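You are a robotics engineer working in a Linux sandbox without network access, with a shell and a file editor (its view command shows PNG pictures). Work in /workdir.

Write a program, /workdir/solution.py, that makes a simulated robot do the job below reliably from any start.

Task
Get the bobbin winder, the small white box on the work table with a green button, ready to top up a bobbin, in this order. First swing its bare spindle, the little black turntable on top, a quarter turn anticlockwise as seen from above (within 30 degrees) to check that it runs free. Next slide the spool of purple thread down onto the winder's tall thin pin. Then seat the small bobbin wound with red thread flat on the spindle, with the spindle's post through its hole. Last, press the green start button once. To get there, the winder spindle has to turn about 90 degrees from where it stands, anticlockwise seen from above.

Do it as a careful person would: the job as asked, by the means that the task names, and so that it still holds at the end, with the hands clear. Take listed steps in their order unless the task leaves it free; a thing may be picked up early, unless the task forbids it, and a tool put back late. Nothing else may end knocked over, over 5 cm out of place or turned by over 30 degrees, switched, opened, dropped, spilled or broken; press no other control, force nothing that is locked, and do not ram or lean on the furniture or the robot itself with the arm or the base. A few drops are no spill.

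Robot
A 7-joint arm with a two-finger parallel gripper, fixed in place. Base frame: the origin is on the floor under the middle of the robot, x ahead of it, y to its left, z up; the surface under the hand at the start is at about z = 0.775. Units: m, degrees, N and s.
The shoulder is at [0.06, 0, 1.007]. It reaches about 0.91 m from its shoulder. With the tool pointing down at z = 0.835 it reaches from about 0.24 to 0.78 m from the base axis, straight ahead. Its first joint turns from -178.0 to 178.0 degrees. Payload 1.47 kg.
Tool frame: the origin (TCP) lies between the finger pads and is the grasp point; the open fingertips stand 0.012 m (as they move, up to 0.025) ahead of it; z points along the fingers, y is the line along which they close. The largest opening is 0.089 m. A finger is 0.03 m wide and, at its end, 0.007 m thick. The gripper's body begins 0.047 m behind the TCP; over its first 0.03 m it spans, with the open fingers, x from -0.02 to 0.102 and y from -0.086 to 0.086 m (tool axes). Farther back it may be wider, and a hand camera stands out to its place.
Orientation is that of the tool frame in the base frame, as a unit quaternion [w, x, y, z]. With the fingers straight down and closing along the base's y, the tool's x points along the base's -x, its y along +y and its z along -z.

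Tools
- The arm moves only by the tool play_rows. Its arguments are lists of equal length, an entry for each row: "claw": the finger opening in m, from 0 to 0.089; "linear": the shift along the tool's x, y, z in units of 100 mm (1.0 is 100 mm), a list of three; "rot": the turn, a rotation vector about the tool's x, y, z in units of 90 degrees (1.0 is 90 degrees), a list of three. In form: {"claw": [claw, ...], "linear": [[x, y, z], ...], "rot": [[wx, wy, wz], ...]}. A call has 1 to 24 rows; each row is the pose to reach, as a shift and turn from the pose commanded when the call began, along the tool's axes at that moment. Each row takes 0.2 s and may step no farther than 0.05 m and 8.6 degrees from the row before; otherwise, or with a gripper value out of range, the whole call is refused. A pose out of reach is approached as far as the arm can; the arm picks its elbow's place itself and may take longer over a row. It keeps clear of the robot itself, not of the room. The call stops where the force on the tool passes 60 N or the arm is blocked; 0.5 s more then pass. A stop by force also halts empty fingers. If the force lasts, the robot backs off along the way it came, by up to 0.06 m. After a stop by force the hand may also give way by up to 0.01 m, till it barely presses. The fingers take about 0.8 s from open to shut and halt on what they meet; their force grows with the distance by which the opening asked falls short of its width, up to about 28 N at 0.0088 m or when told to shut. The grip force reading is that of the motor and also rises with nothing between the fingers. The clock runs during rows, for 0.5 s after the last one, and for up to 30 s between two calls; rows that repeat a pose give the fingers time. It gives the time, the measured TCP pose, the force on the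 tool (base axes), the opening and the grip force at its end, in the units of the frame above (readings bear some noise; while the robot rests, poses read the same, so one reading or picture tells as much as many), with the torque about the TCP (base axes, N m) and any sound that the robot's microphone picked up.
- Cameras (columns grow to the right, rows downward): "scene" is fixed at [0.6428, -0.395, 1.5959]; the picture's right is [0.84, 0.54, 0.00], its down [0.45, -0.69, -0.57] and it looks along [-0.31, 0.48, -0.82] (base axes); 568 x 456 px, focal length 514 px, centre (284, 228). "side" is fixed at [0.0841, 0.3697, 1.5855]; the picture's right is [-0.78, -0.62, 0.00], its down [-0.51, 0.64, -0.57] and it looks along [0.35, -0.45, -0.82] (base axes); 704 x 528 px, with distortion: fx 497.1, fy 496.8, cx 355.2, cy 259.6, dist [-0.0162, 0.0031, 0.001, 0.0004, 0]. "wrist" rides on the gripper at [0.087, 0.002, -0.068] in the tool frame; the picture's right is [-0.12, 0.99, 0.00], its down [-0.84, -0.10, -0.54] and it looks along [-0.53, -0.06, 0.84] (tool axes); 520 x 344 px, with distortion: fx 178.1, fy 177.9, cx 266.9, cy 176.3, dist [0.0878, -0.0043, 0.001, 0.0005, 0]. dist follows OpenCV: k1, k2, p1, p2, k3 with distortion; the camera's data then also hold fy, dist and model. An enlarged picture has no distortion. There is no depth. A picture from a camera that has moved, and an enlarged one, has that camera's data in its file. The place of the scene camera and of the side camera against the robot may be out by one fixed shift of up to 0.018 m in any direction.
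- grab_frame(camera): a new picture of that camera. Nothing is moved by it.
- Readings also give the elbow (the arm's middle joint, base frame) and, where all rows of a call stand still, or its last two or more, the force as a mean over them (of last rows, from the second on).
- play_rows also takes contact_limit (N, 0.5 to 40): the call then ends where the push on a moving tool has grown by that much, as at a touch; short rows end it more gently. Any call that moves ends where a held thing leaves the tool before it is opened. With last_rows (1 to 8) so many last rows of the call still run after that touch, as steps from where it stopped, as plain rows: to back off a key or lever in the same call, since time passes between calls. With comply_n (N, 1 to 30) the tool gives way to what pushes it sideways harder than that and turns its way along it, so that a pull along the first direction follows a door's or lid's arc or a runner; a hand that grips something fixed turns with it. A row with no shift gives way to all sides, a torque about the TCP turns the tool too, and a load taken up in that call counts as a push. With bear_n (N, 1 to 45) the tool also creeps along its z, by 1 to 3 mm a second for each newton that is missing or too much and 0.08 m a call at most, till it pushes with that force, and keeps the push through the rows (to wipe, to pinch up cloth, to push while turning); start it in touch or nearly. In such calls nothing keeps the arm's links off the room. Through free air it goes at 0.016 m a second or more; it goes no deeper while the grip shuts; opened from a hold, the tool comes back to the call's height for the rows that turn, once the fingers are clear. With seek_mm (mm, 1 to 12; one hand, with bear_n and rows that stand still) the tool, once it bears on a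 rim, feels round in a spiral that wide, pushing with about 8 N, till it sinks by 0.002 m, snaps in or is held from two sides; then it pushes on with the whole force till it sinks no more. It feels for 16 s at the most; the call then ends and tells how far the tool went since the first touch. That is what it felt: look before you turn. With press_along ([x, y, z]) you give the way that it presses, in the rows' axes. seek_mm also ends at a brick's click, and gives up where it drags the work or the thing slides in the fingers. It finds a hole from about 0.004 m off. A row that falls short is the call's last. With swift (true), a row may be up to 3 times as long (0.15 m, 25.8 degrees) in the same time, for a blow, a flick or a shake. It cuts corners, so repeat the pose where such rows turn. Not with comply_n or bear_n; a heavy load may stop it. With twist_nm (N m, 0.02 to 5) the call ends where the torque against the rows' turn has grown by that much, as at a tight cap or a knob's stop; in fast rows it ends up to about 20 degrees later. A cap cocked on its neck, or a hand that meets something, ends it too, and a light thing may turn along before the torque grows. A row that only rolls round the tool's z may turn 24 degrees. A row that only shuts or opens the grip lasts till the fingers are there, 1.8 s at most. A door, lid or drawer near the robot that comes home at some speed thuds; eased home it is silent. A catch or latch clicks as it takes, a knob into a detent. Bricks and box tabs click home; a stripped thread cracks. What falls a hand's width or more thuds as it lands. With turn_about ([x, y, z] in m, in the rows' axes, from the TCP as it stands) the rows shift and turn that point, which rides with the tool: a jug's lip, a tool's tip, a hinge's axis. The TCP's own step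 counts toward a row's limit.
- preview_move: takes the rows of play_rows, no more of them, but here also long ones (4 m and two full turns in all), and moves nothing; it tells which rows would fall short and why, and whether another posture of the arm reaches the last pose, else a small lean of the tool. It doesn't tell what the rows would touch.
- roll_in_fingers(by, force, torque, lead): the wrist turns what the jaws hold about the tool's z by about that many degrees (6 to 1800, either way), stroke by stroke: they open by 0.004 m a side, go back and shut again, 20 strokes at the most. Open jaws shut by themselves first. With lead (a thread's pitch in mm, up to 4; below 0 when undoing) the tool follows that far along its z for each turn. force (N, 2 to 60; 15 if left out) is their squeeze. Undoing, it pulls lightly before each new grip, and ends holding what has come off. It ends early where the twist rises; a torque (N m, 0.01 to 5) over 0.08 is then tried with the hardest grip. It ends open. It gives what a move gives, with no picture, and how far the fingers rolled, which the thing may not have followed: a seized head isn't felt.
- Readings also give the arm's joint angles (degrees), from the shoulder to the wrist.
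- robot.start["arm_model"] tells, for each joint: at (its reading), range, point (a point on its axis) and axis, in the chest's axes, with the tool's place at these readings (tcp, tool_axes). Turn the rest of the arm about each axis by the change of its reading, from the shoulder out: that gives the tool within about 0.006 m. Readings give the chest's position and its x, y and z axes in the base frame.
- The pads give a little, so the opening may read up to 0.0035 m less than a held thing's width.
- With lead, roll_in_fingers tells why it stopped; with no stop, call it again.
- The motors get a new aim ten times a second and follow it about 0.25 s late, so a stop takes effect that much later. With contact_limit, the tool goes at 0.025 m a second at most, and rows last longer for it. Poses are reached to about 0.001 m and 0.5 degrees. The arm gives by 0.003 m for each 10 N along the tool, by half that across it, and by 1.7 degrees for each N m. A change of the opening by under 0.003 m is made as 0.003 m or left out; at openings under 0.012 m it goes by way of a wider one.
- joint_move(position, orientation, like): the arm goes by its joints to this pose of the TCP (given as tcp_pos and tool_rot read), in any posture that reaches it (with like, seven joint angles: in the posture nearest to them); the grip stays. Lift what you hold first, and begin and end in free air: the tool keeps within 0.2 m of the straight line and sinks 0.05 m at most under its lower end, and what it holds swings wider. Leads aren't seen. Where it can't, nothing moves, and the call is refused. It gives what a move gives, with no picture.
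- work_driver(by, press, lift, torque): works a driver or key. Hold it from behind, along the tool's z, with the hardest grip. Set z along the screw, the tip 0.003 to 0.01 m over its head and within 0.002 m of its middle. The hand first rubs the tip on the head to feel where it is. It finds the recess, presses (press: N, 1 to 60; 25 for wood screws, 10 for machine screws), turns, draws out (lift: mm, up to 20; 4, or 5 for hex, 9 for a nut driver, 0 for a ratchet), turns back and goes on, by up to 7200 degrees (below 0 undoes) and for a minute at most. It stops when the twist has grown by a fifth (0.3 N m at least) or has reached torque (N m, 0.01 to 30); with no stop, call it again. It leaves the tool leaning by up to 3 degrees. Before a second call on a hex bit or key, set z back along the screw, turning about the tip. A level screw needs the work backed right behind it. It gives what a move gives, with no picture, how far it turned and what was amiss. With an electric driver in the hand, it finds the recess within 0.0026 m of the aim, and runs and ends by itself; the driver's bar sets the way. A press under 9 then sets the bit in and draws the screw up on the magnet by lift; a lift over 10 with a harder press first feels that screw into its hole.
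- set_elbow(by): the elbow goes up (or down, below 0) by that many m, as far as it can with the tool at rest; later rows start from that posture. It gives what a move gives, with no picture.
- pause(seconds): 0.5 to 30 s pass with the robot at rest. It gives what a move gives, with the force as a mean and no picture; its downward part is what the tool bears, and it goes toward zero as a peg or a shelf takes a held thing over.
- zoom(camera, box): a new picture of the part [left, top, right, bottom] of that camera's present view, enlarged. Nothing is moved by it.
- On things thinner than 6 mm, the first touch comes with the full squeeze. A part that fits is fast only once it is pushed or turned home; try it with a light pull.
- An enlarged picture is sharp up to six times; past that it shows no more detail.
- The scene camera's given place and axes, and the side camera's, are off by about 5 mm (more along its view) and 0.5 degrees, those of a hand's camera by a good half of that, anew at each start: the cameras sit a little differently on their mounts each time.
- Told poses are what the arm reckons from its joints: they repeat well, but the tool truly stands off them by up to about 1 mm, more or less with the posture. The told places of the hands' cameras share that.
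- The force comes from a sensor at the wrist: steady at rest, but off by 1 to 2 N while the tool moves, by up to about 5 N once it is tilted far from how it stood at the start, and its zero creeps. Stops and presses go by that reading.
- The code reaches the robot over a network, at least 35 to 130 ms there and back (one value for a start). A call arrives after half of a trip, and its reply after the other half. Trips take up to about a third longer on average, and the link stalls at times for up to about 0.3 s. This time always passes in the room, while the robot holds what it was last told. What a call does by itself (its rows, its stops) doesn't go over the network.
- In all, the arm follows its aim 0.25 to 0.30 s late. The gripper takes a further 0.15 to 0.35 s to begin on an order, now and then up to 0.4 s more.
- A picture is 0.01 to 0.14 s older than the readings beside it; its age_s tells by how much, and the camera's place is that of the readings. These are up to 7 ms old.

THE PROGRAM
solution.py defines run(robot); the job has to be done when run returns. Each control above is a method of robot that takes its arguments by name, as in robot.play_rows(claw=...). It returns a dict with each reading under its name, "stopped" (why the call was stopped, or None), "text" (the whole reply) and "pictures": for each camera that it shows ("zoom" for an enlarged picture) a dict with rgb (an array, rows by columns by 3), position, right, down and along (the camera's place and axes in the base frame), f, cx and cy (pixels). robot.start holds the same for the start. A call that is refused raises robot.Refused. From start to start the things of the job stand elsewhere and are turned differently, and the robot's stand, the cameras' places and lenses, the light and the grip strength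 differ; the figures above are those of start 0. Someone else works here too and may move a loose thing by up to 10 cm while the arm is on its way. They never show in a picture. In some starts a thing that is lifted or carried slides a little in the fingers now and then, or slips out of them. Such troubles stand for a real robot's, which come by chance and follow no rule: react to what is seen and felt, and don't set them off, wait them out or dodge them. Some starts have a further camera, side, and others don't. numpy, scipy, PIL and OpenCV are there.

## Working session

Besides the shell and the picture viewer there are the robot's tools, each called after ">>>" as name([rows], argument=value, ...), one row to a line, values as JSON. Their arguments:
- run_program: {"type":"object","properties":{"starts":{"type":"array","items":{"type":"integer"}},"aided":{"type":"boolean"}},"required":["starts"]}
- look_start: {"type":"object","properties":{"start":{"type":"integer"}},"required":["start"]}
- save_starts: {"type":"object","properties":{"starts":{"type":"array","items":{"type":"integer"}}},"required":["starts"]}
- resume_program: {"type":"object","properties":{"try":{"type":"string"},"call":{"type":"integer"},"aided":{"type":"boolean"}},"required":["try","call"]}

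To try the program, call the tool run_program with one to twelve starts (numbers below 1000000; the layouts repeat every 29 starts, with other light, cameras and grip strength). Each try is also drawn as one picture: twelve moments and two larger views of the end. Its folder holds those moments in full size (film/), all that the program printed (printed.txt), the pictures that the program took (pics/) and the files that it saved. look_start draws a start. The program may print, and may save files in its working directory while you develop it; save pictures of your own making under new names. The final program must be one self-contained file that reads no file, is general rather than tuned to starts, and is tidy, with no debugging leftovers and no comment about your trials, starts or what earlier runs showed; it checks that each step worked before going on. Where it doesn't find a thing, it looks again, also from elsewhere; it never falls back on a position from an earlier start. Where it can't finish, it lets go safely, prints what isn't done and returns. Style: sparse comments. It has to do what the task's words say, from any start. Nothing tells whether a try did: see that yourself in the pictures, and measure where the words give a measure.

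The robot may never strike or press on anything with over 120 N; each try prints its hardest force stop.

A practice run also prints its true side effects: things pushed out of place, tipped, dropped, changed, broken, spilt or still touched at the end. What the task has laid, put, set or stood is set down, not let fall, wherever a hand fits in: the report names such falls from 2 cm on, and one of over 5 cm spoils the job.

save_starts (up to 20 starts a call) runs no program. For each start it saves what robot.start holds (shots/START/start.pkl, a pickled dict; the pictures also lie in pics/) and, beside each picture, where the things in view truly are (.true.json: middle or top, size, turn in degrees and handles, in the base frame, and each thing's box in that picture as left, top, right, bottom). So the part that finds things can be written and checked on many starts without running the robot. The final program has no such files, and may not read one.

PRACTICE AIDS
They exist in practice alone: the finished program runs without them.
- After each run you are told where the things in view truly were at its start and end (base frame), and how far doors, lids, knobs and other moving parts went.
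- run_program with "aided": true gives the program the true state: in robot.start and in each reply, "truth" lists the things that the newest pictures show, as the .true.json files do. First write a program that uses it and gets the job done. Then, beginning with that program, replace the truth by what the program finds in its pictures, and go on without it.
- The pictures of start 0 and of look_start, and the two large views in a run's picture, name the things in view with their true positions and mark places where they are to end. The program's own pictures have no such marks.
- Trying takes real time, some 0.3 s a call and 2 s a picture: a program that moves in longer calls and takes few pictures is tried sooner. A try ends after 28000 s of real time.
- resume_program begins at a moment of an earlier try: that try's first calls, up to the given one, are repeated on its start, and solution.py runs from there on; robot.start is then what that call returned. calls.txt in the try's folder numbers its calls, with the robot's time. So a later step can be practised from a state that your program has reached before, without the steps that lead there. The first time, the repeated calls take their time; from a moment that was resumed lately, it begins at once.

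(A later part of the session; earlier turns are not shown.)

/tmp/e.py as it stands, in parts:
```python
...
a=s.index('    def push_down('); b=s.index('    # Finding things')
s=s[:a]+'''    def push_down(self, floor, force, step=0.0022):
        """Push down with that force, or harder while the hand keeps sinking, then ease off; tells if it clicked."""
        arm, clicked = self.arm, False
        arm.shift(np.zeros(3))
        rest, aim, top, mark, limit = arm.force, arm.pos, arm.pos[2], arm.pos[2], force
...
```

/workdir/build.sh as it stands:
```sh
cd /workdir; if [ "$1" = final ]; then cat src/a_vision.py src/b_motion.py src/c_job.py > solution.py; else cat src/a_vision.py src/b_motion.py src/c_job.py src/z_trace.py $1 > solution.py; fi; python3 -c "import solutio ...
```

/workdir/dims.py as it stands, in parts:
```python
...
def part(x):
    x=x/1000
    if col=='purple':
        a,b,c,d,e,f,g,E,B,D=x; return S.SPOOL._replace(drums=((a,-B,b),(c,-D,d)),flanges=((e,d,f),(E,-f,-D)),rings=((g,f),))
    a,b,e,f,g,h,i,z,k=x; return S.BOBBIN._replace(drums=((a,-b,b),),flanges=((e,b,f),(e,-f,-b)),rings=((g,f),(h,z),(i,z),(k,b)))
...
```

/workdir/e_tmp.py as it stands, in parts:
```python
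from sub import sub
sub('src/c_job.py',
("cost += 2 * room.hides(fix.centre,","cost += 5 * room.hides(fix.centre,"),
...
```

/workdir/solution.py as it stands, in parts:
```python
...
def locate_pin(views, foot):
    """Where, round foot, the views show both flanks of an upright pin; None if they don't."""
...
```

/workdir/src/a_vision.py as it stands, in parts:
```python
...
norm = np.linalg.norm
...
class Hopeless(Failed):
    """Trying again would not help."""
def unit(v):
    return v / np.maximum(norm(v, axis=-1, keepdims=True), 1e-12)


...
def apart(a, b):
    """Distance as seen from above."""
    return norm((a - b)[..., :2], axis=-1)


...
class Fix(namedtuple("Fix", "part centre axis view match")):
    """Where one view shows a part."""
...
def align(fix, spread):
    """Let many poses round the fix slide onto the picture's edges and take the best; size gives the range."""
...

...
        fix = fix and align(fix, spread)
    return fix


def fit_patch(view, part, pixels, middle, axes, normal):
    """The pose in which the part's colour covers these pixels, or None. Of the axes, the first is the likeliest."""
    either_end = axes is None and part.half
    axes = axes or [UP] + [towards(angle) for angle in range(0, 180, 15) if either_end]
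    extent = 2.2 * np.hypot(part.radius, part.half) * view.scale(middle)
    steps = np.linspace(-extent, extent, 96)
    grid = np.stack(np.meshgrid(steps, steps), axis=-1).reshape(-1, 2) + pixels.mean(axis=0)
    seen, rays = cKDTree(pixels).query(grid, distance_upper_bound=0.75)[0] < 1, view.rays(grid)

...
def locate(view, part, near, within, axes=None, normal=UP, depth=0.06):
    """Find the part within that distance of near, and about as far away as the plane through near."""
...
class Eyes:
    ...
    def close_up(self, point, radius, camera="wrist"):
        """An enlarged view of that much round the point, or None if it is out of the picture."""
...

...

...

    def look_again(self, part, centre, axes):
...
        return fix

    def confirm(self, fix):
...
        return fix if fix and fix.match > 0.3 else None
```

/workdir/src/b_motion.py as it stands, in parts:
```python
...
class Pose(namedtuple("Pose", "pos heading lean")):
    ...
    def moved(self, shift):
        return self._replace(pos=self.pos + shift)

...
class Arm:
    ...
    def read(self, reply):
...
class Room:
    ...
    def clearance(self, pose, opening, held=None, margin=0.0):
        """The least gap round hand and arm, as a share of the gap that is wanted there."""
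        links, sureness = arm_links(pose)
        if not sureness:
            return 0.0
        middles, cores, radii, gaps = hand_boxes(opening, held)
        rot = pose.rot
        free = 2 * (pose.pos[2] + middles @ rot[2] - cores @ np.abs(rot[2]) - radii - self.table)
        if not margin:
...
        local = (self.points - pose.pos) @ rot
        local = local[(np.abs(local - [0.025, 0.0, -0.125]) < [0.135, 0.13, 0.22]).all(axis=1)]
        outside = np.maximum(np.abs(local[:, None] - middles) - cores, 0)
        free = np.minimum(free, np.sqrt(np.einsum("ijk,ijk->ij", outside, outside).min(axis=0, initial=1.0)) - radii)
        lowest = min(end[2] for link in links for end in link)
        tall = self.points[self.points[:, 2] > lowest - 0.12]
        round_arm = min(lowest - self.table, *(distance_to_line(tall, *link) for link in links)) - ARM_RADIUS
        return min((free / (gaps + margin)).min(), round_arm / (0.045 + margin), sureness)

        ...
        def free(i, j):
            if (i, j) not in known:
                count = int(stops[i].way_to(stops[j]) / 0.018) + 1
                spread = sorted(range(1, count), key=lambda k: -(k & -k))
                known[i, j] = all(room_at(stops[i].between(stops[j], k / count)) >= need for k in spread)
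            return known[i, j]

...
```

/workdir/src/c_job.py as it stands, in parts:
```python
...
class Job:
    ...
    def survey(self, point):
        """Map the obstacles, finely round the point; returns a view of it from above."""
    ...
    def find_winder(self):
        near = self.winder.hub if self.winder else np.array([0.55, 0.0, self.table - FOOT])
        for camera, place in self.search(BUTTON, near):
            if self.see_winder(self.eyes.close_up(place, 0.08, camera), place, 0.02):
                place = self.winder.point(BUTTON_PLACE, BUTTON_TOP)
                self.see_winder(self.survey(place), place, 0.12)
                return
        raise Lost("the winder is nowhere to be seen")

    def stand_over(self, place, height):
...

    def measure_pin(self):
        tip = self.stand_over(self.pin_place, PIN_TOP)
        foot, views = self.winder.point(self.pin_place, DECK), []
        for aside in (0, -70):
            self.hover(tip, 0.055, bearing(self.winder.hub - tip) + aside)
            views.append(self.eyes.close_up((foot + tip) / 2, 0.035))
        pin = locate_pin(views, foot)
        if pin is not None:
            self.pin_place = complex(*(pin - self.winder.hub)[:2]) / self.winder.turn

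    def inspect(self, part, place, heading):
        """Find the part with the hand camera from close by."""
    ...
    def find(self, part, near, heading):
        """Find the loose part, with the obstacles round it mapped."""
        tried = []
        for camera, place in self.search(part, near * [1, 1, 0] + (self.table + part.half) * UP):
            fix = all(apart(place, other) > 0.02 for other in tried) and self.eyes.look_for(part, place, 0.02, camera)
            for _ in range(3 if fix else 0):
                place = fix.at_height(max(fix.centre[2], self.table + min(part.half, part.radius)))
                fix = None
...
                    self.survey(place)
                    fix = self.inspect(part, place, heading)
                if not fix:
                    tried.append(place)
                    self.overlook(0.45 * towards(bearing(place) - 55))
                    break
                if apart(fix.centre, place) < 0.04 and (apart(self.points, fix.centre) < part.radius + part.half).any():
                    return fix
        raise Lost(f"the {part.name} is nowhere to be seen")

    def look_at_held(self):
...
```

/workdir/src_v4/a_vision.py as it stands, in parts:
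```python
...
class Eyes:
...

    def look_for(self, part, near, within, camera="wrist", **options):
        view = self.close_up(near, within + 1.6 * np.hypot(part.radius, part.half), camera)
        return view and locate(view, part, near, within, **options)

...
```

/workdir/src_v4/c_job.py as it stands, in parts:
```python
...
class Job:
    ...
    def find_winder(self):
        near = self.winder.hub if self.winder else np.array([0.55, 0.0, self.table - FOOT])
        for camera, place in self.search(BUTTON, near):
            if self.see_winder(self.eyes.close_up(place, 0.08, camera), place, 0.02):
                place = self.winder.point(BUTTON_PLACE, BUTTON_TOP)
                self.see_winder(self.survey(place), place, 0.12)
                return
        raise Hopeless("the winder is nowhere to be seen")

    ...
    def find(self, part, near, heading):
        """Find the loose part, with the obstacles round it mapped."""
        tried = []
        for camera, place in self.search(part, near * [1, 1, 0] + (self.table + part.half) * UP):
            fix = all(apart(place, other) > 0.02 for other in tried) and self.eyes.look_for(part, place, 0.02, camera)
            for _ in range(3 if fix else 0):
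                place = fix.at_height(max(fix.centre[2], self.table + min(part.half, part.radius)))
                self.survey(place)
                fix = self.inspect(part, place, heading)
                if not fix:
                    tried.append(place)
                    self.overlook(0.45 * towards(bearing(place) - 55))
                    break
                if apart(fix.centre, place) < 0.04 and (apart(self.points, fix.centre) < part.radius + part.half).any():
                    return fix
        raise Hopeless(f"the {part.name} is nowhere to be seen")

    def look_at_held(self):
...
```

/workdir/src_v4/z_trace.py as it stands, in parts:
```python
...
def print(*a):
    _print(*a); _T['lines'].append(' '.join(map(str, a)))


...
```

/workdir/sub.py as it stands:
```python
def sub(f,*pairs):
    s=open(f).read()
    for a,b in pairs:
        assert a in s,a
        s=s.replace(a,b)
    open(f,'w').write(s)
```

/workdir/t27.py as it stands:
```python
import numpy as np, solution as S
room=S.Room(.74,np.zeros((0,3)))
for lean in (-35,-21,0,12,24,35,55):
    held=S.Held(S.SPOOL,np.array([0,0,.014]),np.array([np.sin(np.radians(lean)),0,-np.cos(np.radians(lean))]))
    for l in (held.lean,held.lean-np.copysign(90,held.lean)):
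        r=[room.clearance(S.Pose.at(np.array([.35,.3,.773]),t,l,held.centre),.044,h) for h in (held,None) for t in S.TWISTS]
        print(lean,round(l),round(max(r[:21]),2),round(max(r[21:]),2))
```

```bash
cd /workdir && python3 - <<'E'
from sub import sub
s=open('src/a_vision.py').read()
i=s.index("    def look_for(self, part, near, within, camera=\"wrist\", **options):")
s=s[:i]+'''    def picture_of(self, part, near, within, camera="wrist"):
        return self.close_up(near, within + 1.6 * np.hypot(part.radius, part.half), camera)

    def look_for(self, part, near, within, camera="wrist"):
        view = self.picture_of(part, near, within, camera)
        return view and locate(view, part, near, within)

    def look_again(self, part, centre, axes):
        """Find a part that should be just there, along the first of the axes; in doubt, it hasn't moved."""
        view = self.picture_of(part, centre, 0.008)
        fix = view and locate(view, part, centre, 0.008, axes, normal=unit(view.pos - centre), depth=0.02)
        unmoved = fix and refit(Fix(part, centre, axes[0], view, 0.0), (0.0, 0.0))
        if unmoved and norm(unmoved.centre - fix.centre) > 0.001 and unmoved.match > fix.match - 0.06:
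            return unmoved
        return fix

    def confirm(self, fix):
        """Find a part that hasn't moved by its outline alone; seen along its axis, it shows little colour."""
        view = self.picture_of(fix.part, fix.centre, 0.008)
        fix = view and refit(fix._replace(view=view), (1.0, 0.5, 0.2, 0.0))
        return fix if fix and fix.match > 0.3 else None
'''
open('src/a_vision.py','w').write(s)
sub('src/a_vision.py',("def fit_patch(view,",'''def refit(fix, spreads):
    for spread in spreads:
        fix = fix and align(fix, spread)
    return fix


def fit_patch(view,'''))
sub('src/b_motion.py',("""        if not margin:
            free[0] = 1.0
""","""        if not margin:
            free[[0, -1 if held else 0]] = 1.0  # at work, the fingertips and what they hold may reach the table
"""))
sub('src/c_job.py',("""                self.survey(place)
                fix = self.inspect(part, place, heading)
                if not fix:
""","""                fix = None
                with suppress(Failed):
                    self.survey(place)
                    fix = self.inspect(part, place, heading)
                if not fix:
"""),
("""        raise Hopeless(f"the {part.name} is nowhere to be seen")
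""","""        raise Lost(f"the {part.name} is nowhere to be seen")
"""),
("""        raise Hopeless("the winder is nowhere to be seen")""","""        raise Lost("the winder is nowhere to be seen")"""))
E
grep -n "Hopeless\|Lost" src/*.py; grep -n -A14 "def do(" src/c_job.py
```

```text
src/a_vision.py:39:class Hopeless(Failed):
src/c_job.py:216:        raise Lost("the winder is nowhere to be seen")
src/c_job.py:290:        raise Lost(f"the {part.name} is nowhere to be seen")
src/c_job.py:466:            raise Hopeless("the start button gave no click")
src/c_job.py:493:                if isinstance(trouble, Hopeless) or self.arm.held:
485:    def do(self, name, step):
486-        for attempt in range(ATTEMPTS):
487-            try:
488-                step(attempt)
489-                return True
490-            except (Failed, self.robot.Refused) as trouble:
491-                print(f"Trying to {name}: {trouble}.")
492-                self.recover()
493-                if isinstance(trouble, Hopeless) or self.arm.held:
494-                    break
495-        return False
496-
497-
498-def run(robot):
499-    job = Job(robot)
```

```bash
cd /workdir && sed -i 's/raise Lost(/raise Hopeless(/' src/c_job.py && python3 - <<'E'
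from sub import sub
sub('src/c_job.py',("""            fix = all(apart(place, other) > 0.02 for other in tried) and self.eyes.look_for(part, place, 0.02, camera)
""","""            worth_a_look = sum(apart(place, other) < 0.02 for other in tried) < 2
            fix = worth_a_look and self.eyes.look_for(part, place, 0.02, camera)
"""))
E
bash build.sh; awk 'length>120' src/[abc]*.py; python3 t27.py; grep -n "look_for(" src/c_job.py | cut -c1-140; sed -n 272,292p src/c_job.py
```

```text
1453 solution.py
-35 -35 3.5 3.5
-35 55 4.28 4.28
-21 -21 5.8 5.8
-21 69 1.52 1.52
0 0 5.58 5.58
0 -90 0.0 0.0
12 12 5.72 5.72
12 -78 0.0 0.0
24 24 5.63 5.63
24 -66 0.0 0.0
35 35 5.34 5.34
35 -55 -1.45 -1.45
55 55 4.28 4.28
55 -35 3.5 3.5
236:            fix = self.eyes.look_for(DISC, hub, 0.012)
240:            elif self.eyes.look_for(DISC, hub, 0.11):
267:            fix = self.eyes.look_for(part, place, 0.04) or self.eyes.look_for(part, place, 0.12)
268:            fix = fix and self.eyes.look_for(part, fix.centre, 0.008)
278:            fix = worth_a_look and self.eyes.look_for(part, place, 0.02, camera)
410:        return self.eyes.look_for(part, seat, 0.015) or self.inspect(part, seat, self.arm.pose.heading)
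428:        disc = self.eyes.look_for(DISC, hub, 0.008)

    def find(self, part, near, heading):
        """Find the loose part, with the obstacles round it mapped."""
        tried = []
        for camera, place in self.search(part, near * [1, 1, 0] + (self.table + part.half) * UP):
            worth_a_look = sum(apart(place, other) < 0.02 for other in tried) < 2
            fix = worth_a_look and self.eyes.look_for(part, place, 0.02, camera)
            for _ in range(3 if fix else 0):
                place = fix.at_height(max(fix.centre[2], self.table + min(part.half, part.radius)))
                fix = None
                with suppress(Failed):
                    self.survey(place)
                    fix = self.inspect(part, place, heading)
                if not fix:
                    tried.append(place)
                    self.overlook(0.45 * towards(bearing(place) - 55))
                    break
                if apart(fix.centre, place) < 0.04 and (apart(self.points, fix.centre) < part.radius + part.half).any():
                    return fix
        raise Hopeless(f"the {part.name} is nowhere to be seen")
```

>>> run_program(starts=[48,73,74,75,76,77,78,79], aided=true)

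```text
start 48: the program ran to its end; ended at 559 s after 325 calls; force stops 0; side effects: none; picture: runs/031_start48/film.png
truly, at the start (base frame, m): winder spindle middle [0.531, 0.454, 0.786], turned to -0.0 degrees (shut 0.0, open 360.0); thread spool middle [0.365, 0.366, 0.765], turned -84.0 degrees; winder spool pin top [0.6, 0.389, 0.783], turned -133.0 degrees; wound bobbin middle [0.046, 0.591, 0.744], turned 76.0 degrees; winder bobbin seat top [0.531, 0.454, 0.785], turned -133.0 degrees; winder start button middle [0.545, 0.403, 0.786], slid to -0.0 (shut 0.0, open 0.003); lid middle [0.503, 0.112, 0.854], turned -127.0 degrees; bead jar middle [0.503, 0.112, 0.812], turned -127.0 degrees; bobbin winder plug middle [0.641, 0.199, 0.803], turned 137.0 degrees; cream hoop middle [0.677, -0.05, 0.774], turned -49.0 degrees; thread spool middle [0.418, 0.429, 0.765], turned 85.0 degrees; bobbin winder cord middle [0.702, 0.312, 0.78]; bobbin winder middle [0.563, 0.423, 0.784], turned -133.0 degrees; bead dish middle [0.795, 0.21, 0.784], turned 172.0 degrees
truly, at the end (base frame, m): winder spindle middle [0.531, 0.454, 0.786], turned to 100.5 degrees (shut 0.0, open 360.0); thread spool middle [0.601, 0.39, 0.81], turned -122.0 degrees; winder spool pin top [0.6, 0.389, 0.783], turned -133.0 degrees; wound bobbin middle [0.531, 0.454, 0.791], turned 142.0 degrees; winder bobbin seat top [0.531, 0.454, 0.785], turned -133.0 degrees; winder start button middle [0.545, 0.404, 0.786], slid to -0.0 (shut 0.0, open 0.003); snap press lever middle [0.355, 0.577, 0.968], turned to -0.0 degrees (shut 0.0, open 50.0); lid middle [0.503, 0.112, 0.854], turned -127.0 degrees; bead jar middle [0.503, 0.112, 0.812], turned -127.0 degrees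; press ram middle [0.382, 0.58, 0.86], slid to -0.0 (shut 0.0, open 0.024)
truly, parts that move: winder spindle turns from 0 (shut) to 360 (open) degrees: -0 at the start, -0 to 100.5 on the way, 100.5 at the end; winder start button slides from 0 (shut) to 3 (open) mm: -0 at the start, -0 to 3 on the way, -0 at the end; snap press lever turns from 0 (shut) to 50 (open) degrees: -0 at the start, -0 to -0 on the way, -0 at the end; press ram slides from 0 (shut) to 24 (open) mm: -0 at the start, -0 to -0 on the way, -0 at the end; sewing machine presser foot slides from 0 (shut) to 18 (open) mm: 0.3 at the start, 0.3 to 0.3 on the way, 0.3 at the end; sewing machine foot lever turns from 0 (shut) to 55 (open) degrees: 0.8 at the start, 0.8 to 0.8 on the way, 0.8 at the end
Trying to seat the bobbin: the red bobbin slipped out of the fingers.
The winder is ready and started.
END calls 325 pictures 84

start 73: the program ran to its end; ended at 472 s after 295 calls; force stops 0; side effects: none; picture: runs/031_start73/film.png
truly, at the start (base frame, m): winder spindle middle [0.535, 0.382, 0.8], turned to -0.0 degrees (shut 0.0, open 360.0); thread spool middle [0.166, 0.264, 0.78], turned 8.0 degrees; winder spool pin top [0.594, 0.308, 0.798], turned -141.0 degrees; wound bobbin middle [0.442, 0.434, 0.759], turned 30.0 degrees; winder bobbin seat top [0.535, 0.382, 0.8], turned -141.0 degrees; winder start button middle [0.542, 0.33, 0.8], slid to -0.0 (shut 0.0, open 0.003); lid middle [0.471, -0.035, 0.869], turned -167.0 degrees; bead jar middle [0.471, -0.035, 0.826], turned -167.0 degrees; bobbin winder plug middle [0.609, 0.115, 0.818], turned 129.0 degrees; cream hoop middle [0.642, -0.09, 0.789], turned -42.0 degrees
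truly, at the end (base frame, m): winder spindle middle [0.534, 0.382, 0.8], turned to 89.2 degrees (shut 0.0, open 360.0); thread spool middle [0.595, 0.309, 0.825], turned 49.0 degrees; winder spool pin top [0.594, 0.308, 0.798], turned -141.0 degrees; wound bobbin middle [0.535, 0.382, 0.806], turned 1.0 degrees; winder bobbin seat top [0.534, 0.382, 0.8], turned -141.0 degrees; winder start button middle [0.542, 0.33, 0.8], slid to -0.0 (shut 0.0, open 0.003); snap press lever middle [0.378, 0.528, 0.982], turned to -0.0 degrees (shut 0.0, open 50.0); lid middle [0.471, -0.035, 0.869], turned -167.0 degrees; press ram middle [0.404, 0.528, 0.874], slid to -0.0 (shut 0.0, open 0.024); thread spool middle [0.42, 0.373, 0.78], turned 78.0 degrees; bobbin winder plug middle [0.609, 0.115, 0.818], turned 129.0 degrees
truly, parts that move: winder spindle turns from 0 (shut) to 360 (open) degrees: -0 at the start, -0 to 90.2 on the way, 89.2 at the end; winder start button slides from 0 (shut) to 3 (open) mm: -0 at the start, -0 to 3 on the way, -0 at the end; snap press lever turns from 0 (shut) to 50 (open) degrees: -0 at the start, -0 to -0 on the way, -0 at the end; press ram slides from 0 (shut) to 24 (open) mm: -0 at the start, -0 to -0 on the way, -0 at the end; sewing machine foot lever turns from 0 (shut) to 55 (open) degrees: 0.8 at the start, 0.8 to 0.8 on the way, 0.8 at the end; sewing machine presser foot slides from 0 (shut) to 18 (open) mm: 0.3 at the start, 0.3 to 0.3 on the way, 0.3 at the end
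The winder is ready and started.
END calls 295 pictures 76

start 74: the program ran to its end; ended at 545 s after 343 calls; force stops 0; side effects: none; picture: runs/031_start74/film.png
truly, at the start (base frame, m): winder spindle middle [0.512, 0.5, 0.79], turned to -0.0 degrees (shut 0.0, open 360.0); thread spool middle [0.394, 0.275, 0.77], turned 29.0 degrees; winder spool pin top [0.584, 0.437, 0.788], turned -131.0 degrees; wound bobbin middle [0.011, 0.504, 0.749], turned -21.0 degrees; winder bobbin seat top [0.512, 0.5, 0.79], turned -131.0 degrees; winder start button middle [0.528, 0.45, 0.79], slid to -0.0 (shut 0.0, open 0.003); snap press lever middle [0.332, 0.616, 0.972], turned to -0.0 degrees (shut 0.0, open 50.0); thread spool middle [0.401, 0.47, 0.77], turned 88.0 degrees; press ram middle [0.358, 0.62, 0.864], slid to -0.0 (shut 0.0, open 0.024); lid middle [0.462, 0.097, 0.859], turned -172.0 degrees; thread spool middle [0.222, 0.639, 0.77], turned -102.0 degrees; bead jar middle [0.462, 0.097, 0.816], turned -172.0 degrees; snap stud middle [0.139, 0.652, 0.749], turned -97.0 degrees; snap stud middle [0.103, 0.657, 0.749], turned -97.0 degrees
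truly, at the end (base frame, m): winder spindle middle [0.512, 0.5, 0.79], turned to 89.0 degrees (shut 0.0, open 360.0); thread spool middle [0.585, 0.437, 0.815], turned 21.0 degrees; winder spool pin top [0.584, 0.437, 0.788], turned -131.0 degrees; wound bobbin middle [0.512, 0.5, 0.796], turned -38.0 degrees; winder bobbin seat top [0.512, 0.5, 0.79], turned -131.0 degrees; winder start button middle [0.529, 0.45, 0.79], slid to -0.0 (shut 0.0, open 0.003); snap press lever middle [0.332, 0.616, 0.972], turned to -0.0 degrees (shut 0.0, open 50.0); lid middle [0.462, 0.097, 0.859], turned -172.0 degrees
truly, parts that move: winder spindle turns from 0 (shut) to 360 (open) degrees: -0 at the start, -0 to 89.9 on the way, 89 at the end; winder start button slides from 0 (shut) to 3 (open) mm: -0 at the start, -0 to 3 on the way, -0 at the end; snap press lever turns from 0 (shut) to 50 (open) degrees: -0 at the start, -0 to -0 on the way, -0 at the end; press ram slides from 0 (shut) to 24 (open) mm: -0 at the start, -0 to -0 on the way, -0 at the end
Trying to slide the spool onto the pin: the purple spool slipped out of the fingers.
The winder is ready and started.
END calls 343 pictures 88

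start 75: the program ran to its end; ended at 479 s after 318 calls; force stops 0; side effects: none; picture: runs/031_start75/film.png
truly, at the start (base frame, m): winder spindle middle [0.517, 0.431, 0.8], turned to -0.0 degrees (shut 0.0, open 360.0); thread spool middle [0.449, 0.203, 0.78], turned 146.0 degrees; winder spool pin top [0.578, 0.358, 0.798], turned -140.0 degrees; wound bobbin middle [0.145, 0.531, 0.759], turned 21.0 degrees; winder bobbin seat top [0.517, 0.431, 0.8], turned -140.0 degrees; winder start button middle [0.525, 0.38, 0.8], slid to -0.0 (shut 0.0, open 0.003); lid middle [0.417, 0.029, 0.869], turned -109.0 degrees; bobbin winder plug middle [0.595, 0.165, 0.818], turned 130.0 degrees; bead jar middle [0.417, 0.029, 0.826], turned -109.0 degrees; thread spool middle [0.403, 0.421, 0.78], turned 78.0 degrees; snap press lever middle [0.359, 0.576, 0.982], turned to -0.0 degrees (shut 0.0, open 50.0); bobbin winder middle [0.546, 0.397, 0.798], turned -140.0 degrees; press ram middle [0.385, 0.576, 0.874], slid to -0.0 (shut 0.0, open 0.024); bobbin winder cord middle [0.669, 0.269, 0.794]; cream hoop middle [0.583, -0.042, 0.789], turned -5.0 degrees
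truly, at the end (base frame, m): winder spindle middle [0.517, 0.431, 0.8], turned to 92.0 degrees (shut 0.0, open 360.0); thread spool middle [0.579, 0.359, 0.825], turned 158.0 degrees; winder spool pin top [0.578, 0.358, 0.798], turned -140.0 degrees; wound bobbin middle [0.517, 0.432, 0.806], turned 12.0 degrees; winder bobbin seat top [0.517, 0.431, 0.8], turned -140.0 degrees; winder start button middle [0.525, 0.38, 0.8], slid to -0.0 (shut 0.0, open 0.003); snap press lever middle [0.359, 0.576, 0.982], turned to -0.0 degrees (shut 0.0, open 50.0); lid middle [0.417, 0.029, 0.869], turned -109.0 degrees; press ram middle [0.385, 0.576, 0.874], slid to -0.0 (shut 0.0, open 0.024)
truly, parts that move: winder spindle turns from 0 (shut) to 360 (open) degrees: -0 at the start, -0 to 92.3 on the way, 92 at the end; winder start button slides from 0 (shut) to 3 (open) mm: -0 at the start, -0 to 3 on the way, -0 at the end; snap press lever turns from 0 (shut) to 50 (open) degrees: -0 at the start, -0 to -0 on the way, -0 at the end; press ram slides from 0 (shut) to 24 (open) mm: -0 at the start, -0 to -0 on the way, -0 at the end; sewing machine presser foot slides from 0 (shut) to 18 (open) mm: 0.3 at the start, 0.3 to 0.3 on the way, 0.3 at the end
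The winder is ready and started.
END calls 318 pictures 70

start 76: the program ran to its end; ended at 487 s after 295 calls; force stops 0; side effects: none; picture: runs/031_start76/film.png
truly, at the start (base frame, m): winder spindle middle [0.594, 0.363, 0.798], turned to -0.0 degrees (shut 0.0, open 360.0); thread spool middle [0.514, 0.416, 0.777], turned 97.0 degrees; winder spool pin top [0.653, 0.289, 0.795], turned -141.0 degrees; wound bobbin middle [0.324, 0.463, 0.756], turned -64.0 degrees; winder bobbin seat top [0.594, 0.363, 0.797], turned -141.0 degrees; winder start button middle [0.601, 0.311, 0.798], slid to -0.0 (shut 0.0, open 0.003); snap press lever middle [0.438, 0.51, 0.979], turned to -0.0 degrees (shut 0.0, open 50.0); press ram middle [0.464, 0.509, 0.872], slid to -0.0 (shut 0.0, open 0.024); thread spool middle [0.479, 0.355, 0.777], turned 77.0 degrees; thread spool middle [0.334, 0.553, 0.777], turned -112.0 degrees; lid middle [0.527, 0.035, 0.866], turned 165.0 degrees; snap stud middle [0.239, 0.581, 0.756], turned -102.0 degrees; thread spool middle [0.368, 0.599, 0.777], turned -150.0 degrees; snap stud middle [0.206, 0.588, 0.756], turned -102.0 degrees; bead jar middle [0.527, 0.035, 0.824], turned 165.0 degrees; stud dish middle [0.226, 0.601, 0.756], turned -102.0 degrees
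truly, at the end (base frame, m): winder spindle middle [0.594, 0.363, 0.798], turned to 99.5 degrees (shut 0.0, open 360.0); thread spool middle [0.654, 0.289, 0.822], turned 61.0 degrees; winder spool pin top [0.653, 0.289, 0.795], turned -142.0 degrees; wound bobbin middle [0.594, 0.364, 0.803], turned -63.0 degrees; winder bobbin seat top [0.594, 0.363, 0.797], turned -142.0 degrees; winder start button middle [0.601, 0.311, 0.798], slid to -0.0 (shut 0.0, open 0.003); snap press lever middle [0.438, 0.51, 0.979], turned to -0.0 degrees (shut 0.0, open 50.0); lid middle [0.527, 0.035, 0.866], turned 165.0 degrees; bead jar middle [0.527, 0.035, 0.824], turned 165.0 degrees; press ram middle [0.464, 0.509, 0.872], slid to -0.0 (shut 0.0, open 0.024)
truly, parts that move: winder spindle turns from 0 (shut) to 360 (open) degrees: -0 at the start, -0 to 102.3 on the way, 99.5 at the end; winder start button slides from 0 (shut) to 3 (open) mm: -0 at the start, -0 to 3 on the way, -0 at the end; snap press lever turns from 0 (shut) to 50 (open) degrees: -0 at the start, -0 to -0 on the way, -0 at the end; press ram slides from 0 (shut) to 24 (open) mm: -0 at the start, -0 to -0 on the way, -0 at the end; sewing machine foot lever turns from 0 (shut) to 55 (open) degrees: 0.8 at the start, 0.8 to 0.8 on the way, 0.8 at the end; sewing machine presser foot slides from 0 (shut) to 18 (open) mm: 0.3 at the start, 0.3 to 0.3 on the way, 0.3 at the end
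The winder is ready and started.
END calls 295 pictures 70

start 77: the program ran to its end; ended at 472 s after 307 calls; force stops 0; side effects: none; picture: runs/031_start77/film.png
truly, at the start (base frame, m): winder spindle middle [0.531, 0.454, 0.786], turned to -0.0 degrees (shut 0.0, open 360.0); thread spool middle [0.365, 0.366, 0.765], turned -84.0 degrees; winder spool pin top [0.6, 0.389, 0.783], turned -133.0 degrees; wound bobbin middle [0.046, 0.591, 0.744], turned 76.0 degrees; winder bobbin seat top [0.531, 0.454, 0.785], turned -133.0 degrees; winder start button middle [0.545, 0.403, 0.786], slid to -0.0 (shut 0.0, open 0.003); snap press lever middle [0.355, 0.577, 0.968], turned to -0.0 degrees (shut 0.0, open 50.0); press ram middle [0.382, 0.58, 0.86], slid to -0.0 (shut 0.0, open 0.024); thread spool middle [0.418, 0.429, 0.765], turned 85.0 degrees; thread spool middle [0.247, 0.605, 0.765], turned -104.0 degrees; thread spool middle [0.273, 0.655, 0.765], turned -142.0 degrees; bobbin winder middle [0.563, 0.423, 0.784], turned -133.0 degrees; lid middle [0.503, 0.112, 0.854], turned -127.0 degrees; snap stud middle [0.171, 0.62, 0.745], turned -77.0 degrees; thread spool middle [0.322, 0.685, 0.765], turned 51.0 degrees; snap stud middle [0.136, 0.611, 0.745], turned -77.0 degrees
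truly, at the end (base frame, m): winder spindle middle [0.531, 0.454, 0.786], turned to 88.9 degrees (shut 0.0, open 360.0); thread spool middle [0.601, 0.389, 0.81], turned -123.0 degrees; winder spool pin top [0.6, 0.389, 0.783], turned -133.0 degrees; wound bobbin middle [0.531, 0.454, 0.791], turned 58.0 degrees; winder bobbin seat top [0.531, 0.454, 0.785], turned -133.0 degrees; winder start button middle [0.545, 0.404, 0.786], slid to -0.0 (shut 0.0, open 0.003); snap press lever middle [0.355, 0.577, 0.968], turned to -0.0 degrees (shut 0.0, open 50.0); lid middle [0.503, 0.112, 0.854], turned -127.0 degrees; bead jar middle [0.503, 0.112, 0.812], turned -127.0 degrees; press ram middle [0.382, 0.58, 0.86], slid to -0.0 (shut 0.0, open 0.024)
truly, parts that move: winder spindle turns from 0 (shut) to 360 (open) degrees: -0 at the start, -0 to 89.9 on the way, 88.9 at the end; winder start button slides from 0 (shut) to 3 (open) mm: -0 at the start, -0 to 3 on the way, -0 at the end; snap press lever turns from 0 (shut) to 50 (open) degrees: -0 at the start, -0 to -0 on the way, -0 at the end; press ram slides from 0 (shut) to 24 (open) mm: -0 at the start, -0 to -0 on the way, -0 at the end; sewing machine presser foot slides from 0 (shut) to 18 (open) mm: 0.3 at the start, 0.3 to 0.3 on the way, 0.3 at the end
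The winder is ready and started.
END calls 307 pictures 92

start 78: the program ran to its end; ended at 463 s after 288 calls; force stops 0; side effects: none; picture: runs/031_start78/film.png
truly, at the start (base frame, m): winder spindle middle [0.546, 0.484, 0.794], turned to -0.0 degrees (shut 0.0, open 360.0); thread spool middle [0.488, 0.276, 0.774], turned 176.0 degrees; winder spool pin top [0.609, 0.413, 0.792], turned -138.0 degrees; wound bobbin middle [0.055, 0.542, 0.753], turned 63.0 degrees; winder bobbin seat top [0.546, 0.484, 0.794], turned -138.0 degrees; winder start button middle [0.556, 0.433, 0.795], slid to -0.0 (shut 0.0, open 0.003); lid middle [0.52, 0.125, 0.863], turned -94.0 degrees; bead jar middle [0.52, 0.125, 0.821], turned -94.0 degrees; bobbin winder plug middle [0.633, 0.221, 0.812], turned 132.0 degrees; thread spool middle [0.432, 0.47, 0.774], turned 80.0 degrees; bobbin winder cord middle [0.704, 0.328, 0.789]; bobbin winder middle [0.576, 0.451, 0.792], turned -138.0 degrees; snap press lever middle [0.382, 0.623, 0.976], turned to -0.0 degrees (shut 0.0, open 50.0); cream hoop middle [0.676, 0.045, 0.784], turned -96.0 degrees; press ram middle [0.409, 0.624, 0.869], slid to -0.0 (shut 0.0, open 0.024)
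truly, at the end (base frame, m): winder spindle middle [0.546, 0.484, 0.794], turned to 89.2 degrees (shut 0.0, open 360.0); thread spool middle [0.609, 0.415, 0.819], turned 175.0 degrees; winder spool pin top [0.609, 0.413, 0.792], turned -138.0 degrees; wound bobbin middle [0.546, 0.485, 0.8], turned 47.0 degrees; winder bobbin seat top [0.546, 0.484, 0.794], turned -138.0 degrees; winder start button middle [0.556, 0.433, 0.795], slid to -0.0 (shut 0.0, open 0.003); lid middle [0.52, 0.125, 0.863], turned -94.0 degrees; snap press lever middle [0.382, 0.623, 0.976], turned to -0.0 degrees (shut 0.0, open 50.0); bead jar middle [0.52, 0.125, 0.821], turned -94.0 degrees
truly, parts that move: winder spindle turns from 0 (shut) to 360 (open) degrees: -0 at the start, -0 to 89.9 on the way, 89.2 at the end; winder start button slides from 0 (shut) to 3 (open) mm: -0 at the start, -0 to 3 on the way, -0 at the end; snap press lever turns from 0 (shut) to 50 (open) degrees: -0 at the start, -0 to -0 on the way, -0 at the end; press ram slides from 0 (shut) to 24 (open) mm: -0 at the start, -0 to -0 on the way, -0 at the end; sewing machine foot lever turns from 0 (shut) to 55 (open) degrees: 0.8 at the start, 0.8 to 0.8 on the way, 0.8 at the end
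The winder is ready and started.
END calls 288 pictures 70

start 79: the program ran to its end; ended at 617 s after 358 calls; force stops 0; side effects: none; picture: runs/031_start79/film.png
truly, at the start (base frame, m): winder spindle middle [0.435, 0.506, 0.788], turned to -0.0 degrees (shut 0.0, open 360.0); thread spool middle [0.352, 0.427, 0.768], turned 163.0 degrees; winder spool pin top [0.51, 0.447, 0.786], turned -128.0 degrees; wound bobbin middle [0.015, 0.653, 0.747], turned -67.0 degrees; winder bobbin seat top [0.435, 0.506, 0.788], turned -128.0 degrees; winder start button middle [0.454, 0.457, 0.788], slid to -0.0 (shut 0.0, open 0.003); snap press lever middle [0.25, 0.614, 0.97], turned to -0.0 degrees (shut 0.0, open 50.0); press ram middle [0.276, 0.619, 0.862], slid to -0.0 (shut 0.0, open 0.024); thread spool middle [0.139, 0.632, 0.768], turned -99.0 degrees; thread spool middle [0.325, 0.472, 0.768], turned 90.0 degrees; thread spool middle [0.162, 0.684, 0.768], turned -137.0 degrees; snap stud middle [0.063, 0.677, 0.747], turned -128.0 degrees; snap stud middle [0.036, 0.698, 0.747], turned -128.0 degrees; stud dish middle [0.06, 0.701, 0.747], turned -128.0 degrees; snap stud middle [0.084, 0.703, 0.747], turned -128.0 degrees
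truly, at the end (base frame, m): winder spindle middle [0.435, 0.506, 0.788], turned to 89.3 degrees (shut 0.0, open 360.0); thread spool middle [0.51, 0.446, 0.813], turned -152.0 degrees; winder spool pin top [0.509, 0.447, 0.786], turned -128.0 degrees; wound bobbin middle [0.435, 0.506, 0.794], turned -23.0 degrees; winder bobbin seat top [0.435, 0.506, 0.788], turned -128.0 degrees; winder start button middle [0.453, 0.457, 0.788], slid to -0.0 (shut 0.0, open 0.003); snap press lever middle [0.25, 0.614, 0.97], turned to -0.0 degrees (shut 0.0, open 50.0); lid middle [0.453, 0.087, 0.857], turned -84.0 degrees; press ram middle [0.276, 0.619, 0.862], slid to -0.0 (shut 0.0, open 0.024)
truly, parts that move: winder spindle turns from 0 (shut) to 360 (open) degrees: -0 at the start, -0 to 90.2 on the way, 89.3 at the end; winder start button slides from 0 (shut) to 3 (open) mm: -0 at the start, -0 to 3 on the way, -0 at the end; snap press lever turns from 0 (shut) to 50 (open) degrees: -0 at the start, -0 to -0 on the way, -0 at the end; press ram slides from 0 (shut) to 24 (open) mm: -0 at the start, -0 to -0 on the way, -0 at the end; sewing machine presser foot slides from 0 (shut) to 18 (open) mm: 0.3 at the start, 0.3 to 0.3 on the way, 0.3 at the end; accessory tray slides from 0 (shut) to 120 (open) mm: 0 at the start, 0 to 0 on the way, 0 at the end
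Trying to slide the spool onto the pin: the purple spool is no longer where it was.
The winder is ready and started.
END calls 358 pictures 99
```

```bash
cd /workdir && for r in 031_start76 031_start48; do echo == $r; n=$(grep -n "> pick_up Fix(red" runs/$r/trace.txt | head -1 | cut -d: -f1); m=$(grep -n "> press_start" runs/$r/trace.txt | head -1 | cut -d: -f1); sed -n "$n,${m}p" runs/$r/trace.txt | grep "~ sp\| \. \|look_at_held\|Trying\|settle\|push_down" | cut -c1-150 | sed 's/ \+/ /g' | head -60; done
```

```text
== 031_start76
 220 - settle [324. 462.8 780.8] [ 0. 0. 65.] 0.0006 = None [-0.14, 0.35, 0.24] 
 230 - look_at_held = True Held([5.06, 0.0, 24.58] -12.1) 
 240 - settle [593.9 363.4 811.4] [ 6.3 0. 30.3] 0.0001925 = None [-0.02, -0.16, -0.51] 
 241 - look_at_held = True Held([5.66, -0.0, 24.1] -12.1) 
 243 - look_at_held = False Held([5.48, -0.0, 24.24] -12.0) 
 247 - settle [593.9 363.4 811.4] [ 6.7 -0. 30. ] 0.0001925 = None [-0.18, -0.11, 0.14] 
 248 - look_at_held = False Held([5.44, 0.0, 24.26] -12.0) 
 248 > push_down 0.825 18
 250 . -2.2 [594. 363.8 839.9] [-0.2 -0.4 0. ] 0.0204 
 251 ~ spindle 95.5 -142.0 bobbin -60.0 [0.02, -0.04, 0.0]
 251 . -2.2 [594.2 363.5 838.5] [-0.2 -1.4 1.3] 0.0204 
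 252 ~ spindle 96.6 -142.0 bobbin -60.0 [0.03, -0.06, 0.0]
 252 . -2.2 [594.4 363.2 836.6] [-0.5 -1.4 2.2] 0.0204 
 253 ~ spindle 98.0 -142.0 bobbin -60.0 [-0.06, -0.01, 0.01]
 253 . -2.2 [594.7 363.4 835.1] [-1.3 -2. 3.4] 0.0204 
 254 ~ spindle 99.0 -142.0 bobbin -60.0 [0.03, -0.02, 0.02]
 254 . -2.2 [594.3 363.5 831.6] [-0.9 -1.5 2.7] 0.0204 
 255 ~ spindle 102.2 -142.0 bobbin -60.0 [0.06, -0.05, 0.0]
 255 . -2.2 [594.5 363.3 829.5] [-0.9 -1.6 2.4] 0.0204 
 256 ~ spindle 102.3 -142.0 bobbin -60.0 [0.06, -0.01, 0.01]
 256 . -2.2 [594.3 363.4 828.5] [-1.5 -1.9 4.1] 0.0204 
 257 . -2.2 [594.1 363.2 828.5] [ 0.3 -1. 5.5] 0.0204 
 258 . -2.2 [594.2 363.2 828.4] [-2.5 -1.9 8.8] 0.0204 
 259 . -2.2 [594.2 363.2 828.4] [-2.7 -2.8 11.2] 0.0204 
 260 ~ spindle 99.8 -142.0 bobbin -63.0 [0.05, 0.01, 0.0]
 260 . -2.2 [594.2 363.2 827.3] [-2.9 -1.8 12.5] 0.0201 
 261 ~ spindle 99.6 -142.0 bobbin -63.0 [0.07, -0.1, 0.01]
 261 . 2.8 [594.3 363.4 827.2] [-0.5 -0.9 2.5] 0.0201 
 262 . 1.2 [594.3 363.4 827.2] [ 0.1 -0.5 0.8] 0.0201 
 262 < push_down = False 
 263 - look_at_held = True Held([5.6, -0.0, 22.31] -12.3) 
 264 ~ spindle 99.5 -142.0 bobbin -63.0 [0.07, -0.06, 0.0]
== 031_start48
 214 - settle [ 45.6 590.3 765.4] [ 0. 0. 65.] 0.0006 = None [-0.0, -0.21, -0.67] 
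Trying to seat the bobbin: the red bobbin slipped out of the fingers.
 260 - settle [253.5 430.1 768.1] [ 0. 0. 65.] 0.0006 = None [0.48, 0.07, -0.92] 
 272 - look_at_held = False Held([-8.08, 0.0, 21.56] 12.2) 
 279 - settle [530.3 454.1 799.3] [-9.3 0. 27.3] 0.0001925 = None [0.18, 0.01, -0.23] 
 280 - look_at_held = False Held([-8.08, 0.0, 21.66] 12.1) 
 280 > push_down 0.8112 18
 282 ~ spindle 89.8 -133.0 bobbin 142.0 [-0.06, 0.04, -0.01]
 282 . -2.2 [530.9 451. 825.4] [ 0.6 0. -1.1] 0.0199 
 283 ~ spindle 99.2 -133.0 bobbin 142.0 [-0.1, 0.01, -0.01]
 283 . -2.2 [531.5 450.9 824.6] [ 0.5 -0.2 1. ] 0.0199 
 284 ~ spindle 99.1 -133.0 bobbin 142.0 [-0.09, 0.03, -0.01]
 284 . -2.2 [531.6 451. 823.1] [ 0.1 -0.8 2.7] 0.0199 
 285 ~ spindle 99.3 -133.0 bobbin 142.0 [-0.02, 0.06, -0.01]
 285 . -2.2 [531.6 451. 820.8] [ 0. -1.4 2.8] 0.0199 
 286 . -2.2 [531.6 450.8 818.6] [ 0.1 -1.1 2.6] 0.0199 
 287 ~ spindle 99.4 -133.0 bobbin 142.0 [-0.1, -0.02, -0.01]
 287 . -2.2 [531.5 450.7 816.7] [1. 0.3 2.4] 0.0199 
 288 ~ spindle 100.1 -133.0 bobbin 142.0 [-0.1, 0.01, 0.0]
 288 . -2.2 [531.5 450.7 814.8] [ 0.1 -0.3 2.9] 0.0199 
 289 . -2.2 [531.6 450.7 814.7] [-1.1 -1.5 5.7] 0.0199 
 290 ~ spindle 100.3 -133.0 bobbin 142.0 [-0.06, 0.11, -0.01]
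 290 . -2.2 [531.5 450.9 814.5] [-1.1 -2. 9.2] 0.0199 
 291 ~ spindle 100.5 -133.0 bobbin 142.0 [-0.04, 0.11, 0.0]
 291 . -2.2 [531.5 450.8 814.5] [-1.8 -1.6 11.7] 0.0199 
 292 ~ spindle 100.4 -133.0 bobbin 142.0 [-0.03, 0.01, 0.0]
 292 . 2.5 [531.6 451. 814.5] [-0.2 -1.1 3.1] 0.0199 
 293 ~ spindle 100.5 -133.0 bobbin 142.0 [-0.03, -0.01, 0.0]
 293 . 1.2 [531.6 451. 814.5] [ 0.7 -0.1 0.3] 0.0199 
 293 < push_down = False 
 294 - look_at_held = False Held([-8.02, 0.0, 21.63] 12.2) 
```

```bash
cd /workdir && grep -h "locate_pin" runs/0[23]*/trace.txt | grep -c None; grep -h "locate_pin" runs/0[23]*/trace.txt | wc -l; grep -l "locate_pin.*None" runs/0[23]*/trace.txt; for r in runs/03*; do grep "see_winder" $r/trace.txt | tail -1 | sed 's/.*pin//'; done | tr '\n' ' '; python3 - <<'E'
import ast,re,collections
src=''.join(open(f'/workdir/src/{f}.py').read() for f in('a_vision','b_motion','c_job'))
t=ast.parse(src); words=collections.Counter(re.findall(r'\w+',src))
for n in ast.walk(t):
    if isinstance(n,(ast.FunctionDef,ast.ClassDef)) and words[n.name]<2: print('unused def',n.name)
    if isinstance(n,ast.alias) and words[n.asname or n.name]<2: print('unused import',n.name)
    if isinstance(n,ast.Name) and isinstance(n.ctx,ast.Store) and words[n.id]<2: print('unused name',n.id)
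    if isinstance(n,ast.FunctionDef):
        used={m.id for m in ast.walk(n) if isinstance(m,ast.Name) and isinstance(m.ctx,ast.Load)}
        st={m.id for m in ast.walk(n) if isinstance(m,ast.Name) and isinstance(m.ctx,ast.Store)}|{a.arg for a in n.args.args}
        if st-used-{'_','self'}: print(n.name,st-used-{'_','self'})
E
```

```text
0
53
 -0.0001-0.0954j   -0.0001-0.0952j   -0.0000-0.0953j   -0.0001-0.0950j   -0.0001-0.0952j   0.0001-0.0950j   0.0001-0.0952j   -0.0003-0.0946j   -0.0002-0.0952j   0.0001-0.0954j   -0.0001-0.0947j   -0.0001-0.0952j   -0.0003-0.0951j   -0.0001-0.0952j   -0.0004-0.0955j   -0.0003-0.0951j   -0.0003-0.0954j  press_start {'attempt'}
```

```bash
cd /workdir && python3 - <<'E'
from sub import sub
sub('src/c_job.py',("""    def measure_pin(self):
""","""    def measure_pin(self):
        \"\"\"Refine the pin's place on the winder, from two sides that show it.\"\"\"
"""),
("""        for aside in (0, -70):
""","""        for aside in (0, -70, 35, 105):
"""),
("""        pin = locate_pin(views, foot)
        if pin is not None:
            self.pin_place = complex(*(pin - self.winder.hub)[:2]) / self.winder.turn
""","""            pin = locate_pin(views[-2:], foot) if aside else None
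            if pin is not None:
                self.pin_place = complex(*(pin - self.winder.hub)[:2]) / self.winder.turn
                break
"""),
("except (Failed, self.robot.Refused) as trouble:","except (Failed, self.robot.Refused, ValueError, cv2.error) as trouble:"))
E
bash build.sh final; awk 'length>120' solution.py; cp -r src src_v5; grep -n "#" solution.py
```

```text
1310 solution.py
18:# A part has coloured drums and plain flanges (radius, from, to) on one axis, and rings (radius, at) in its end faces.
28:# Heights on the winder count from the top of the spindle's disc.
69:# ---------------------------------------------------------------- seeing
472:# ---------------------------------------------------------------- moving
745:            free[[0, -1 if held else 0]] = 1.0  # at work, the fingertips and what they hold may reach the table
803:# ---------------------------------------------------------------- the job
807:ASTRIDE, TIP_ASTRIDE = 0.034, 0.0246  # the opening that clears the spindle's disc, and the fingers' length at it
861:    # Getting about
964:    # Finding things
1108:    # Handling the parts
1214:    # The steps
```

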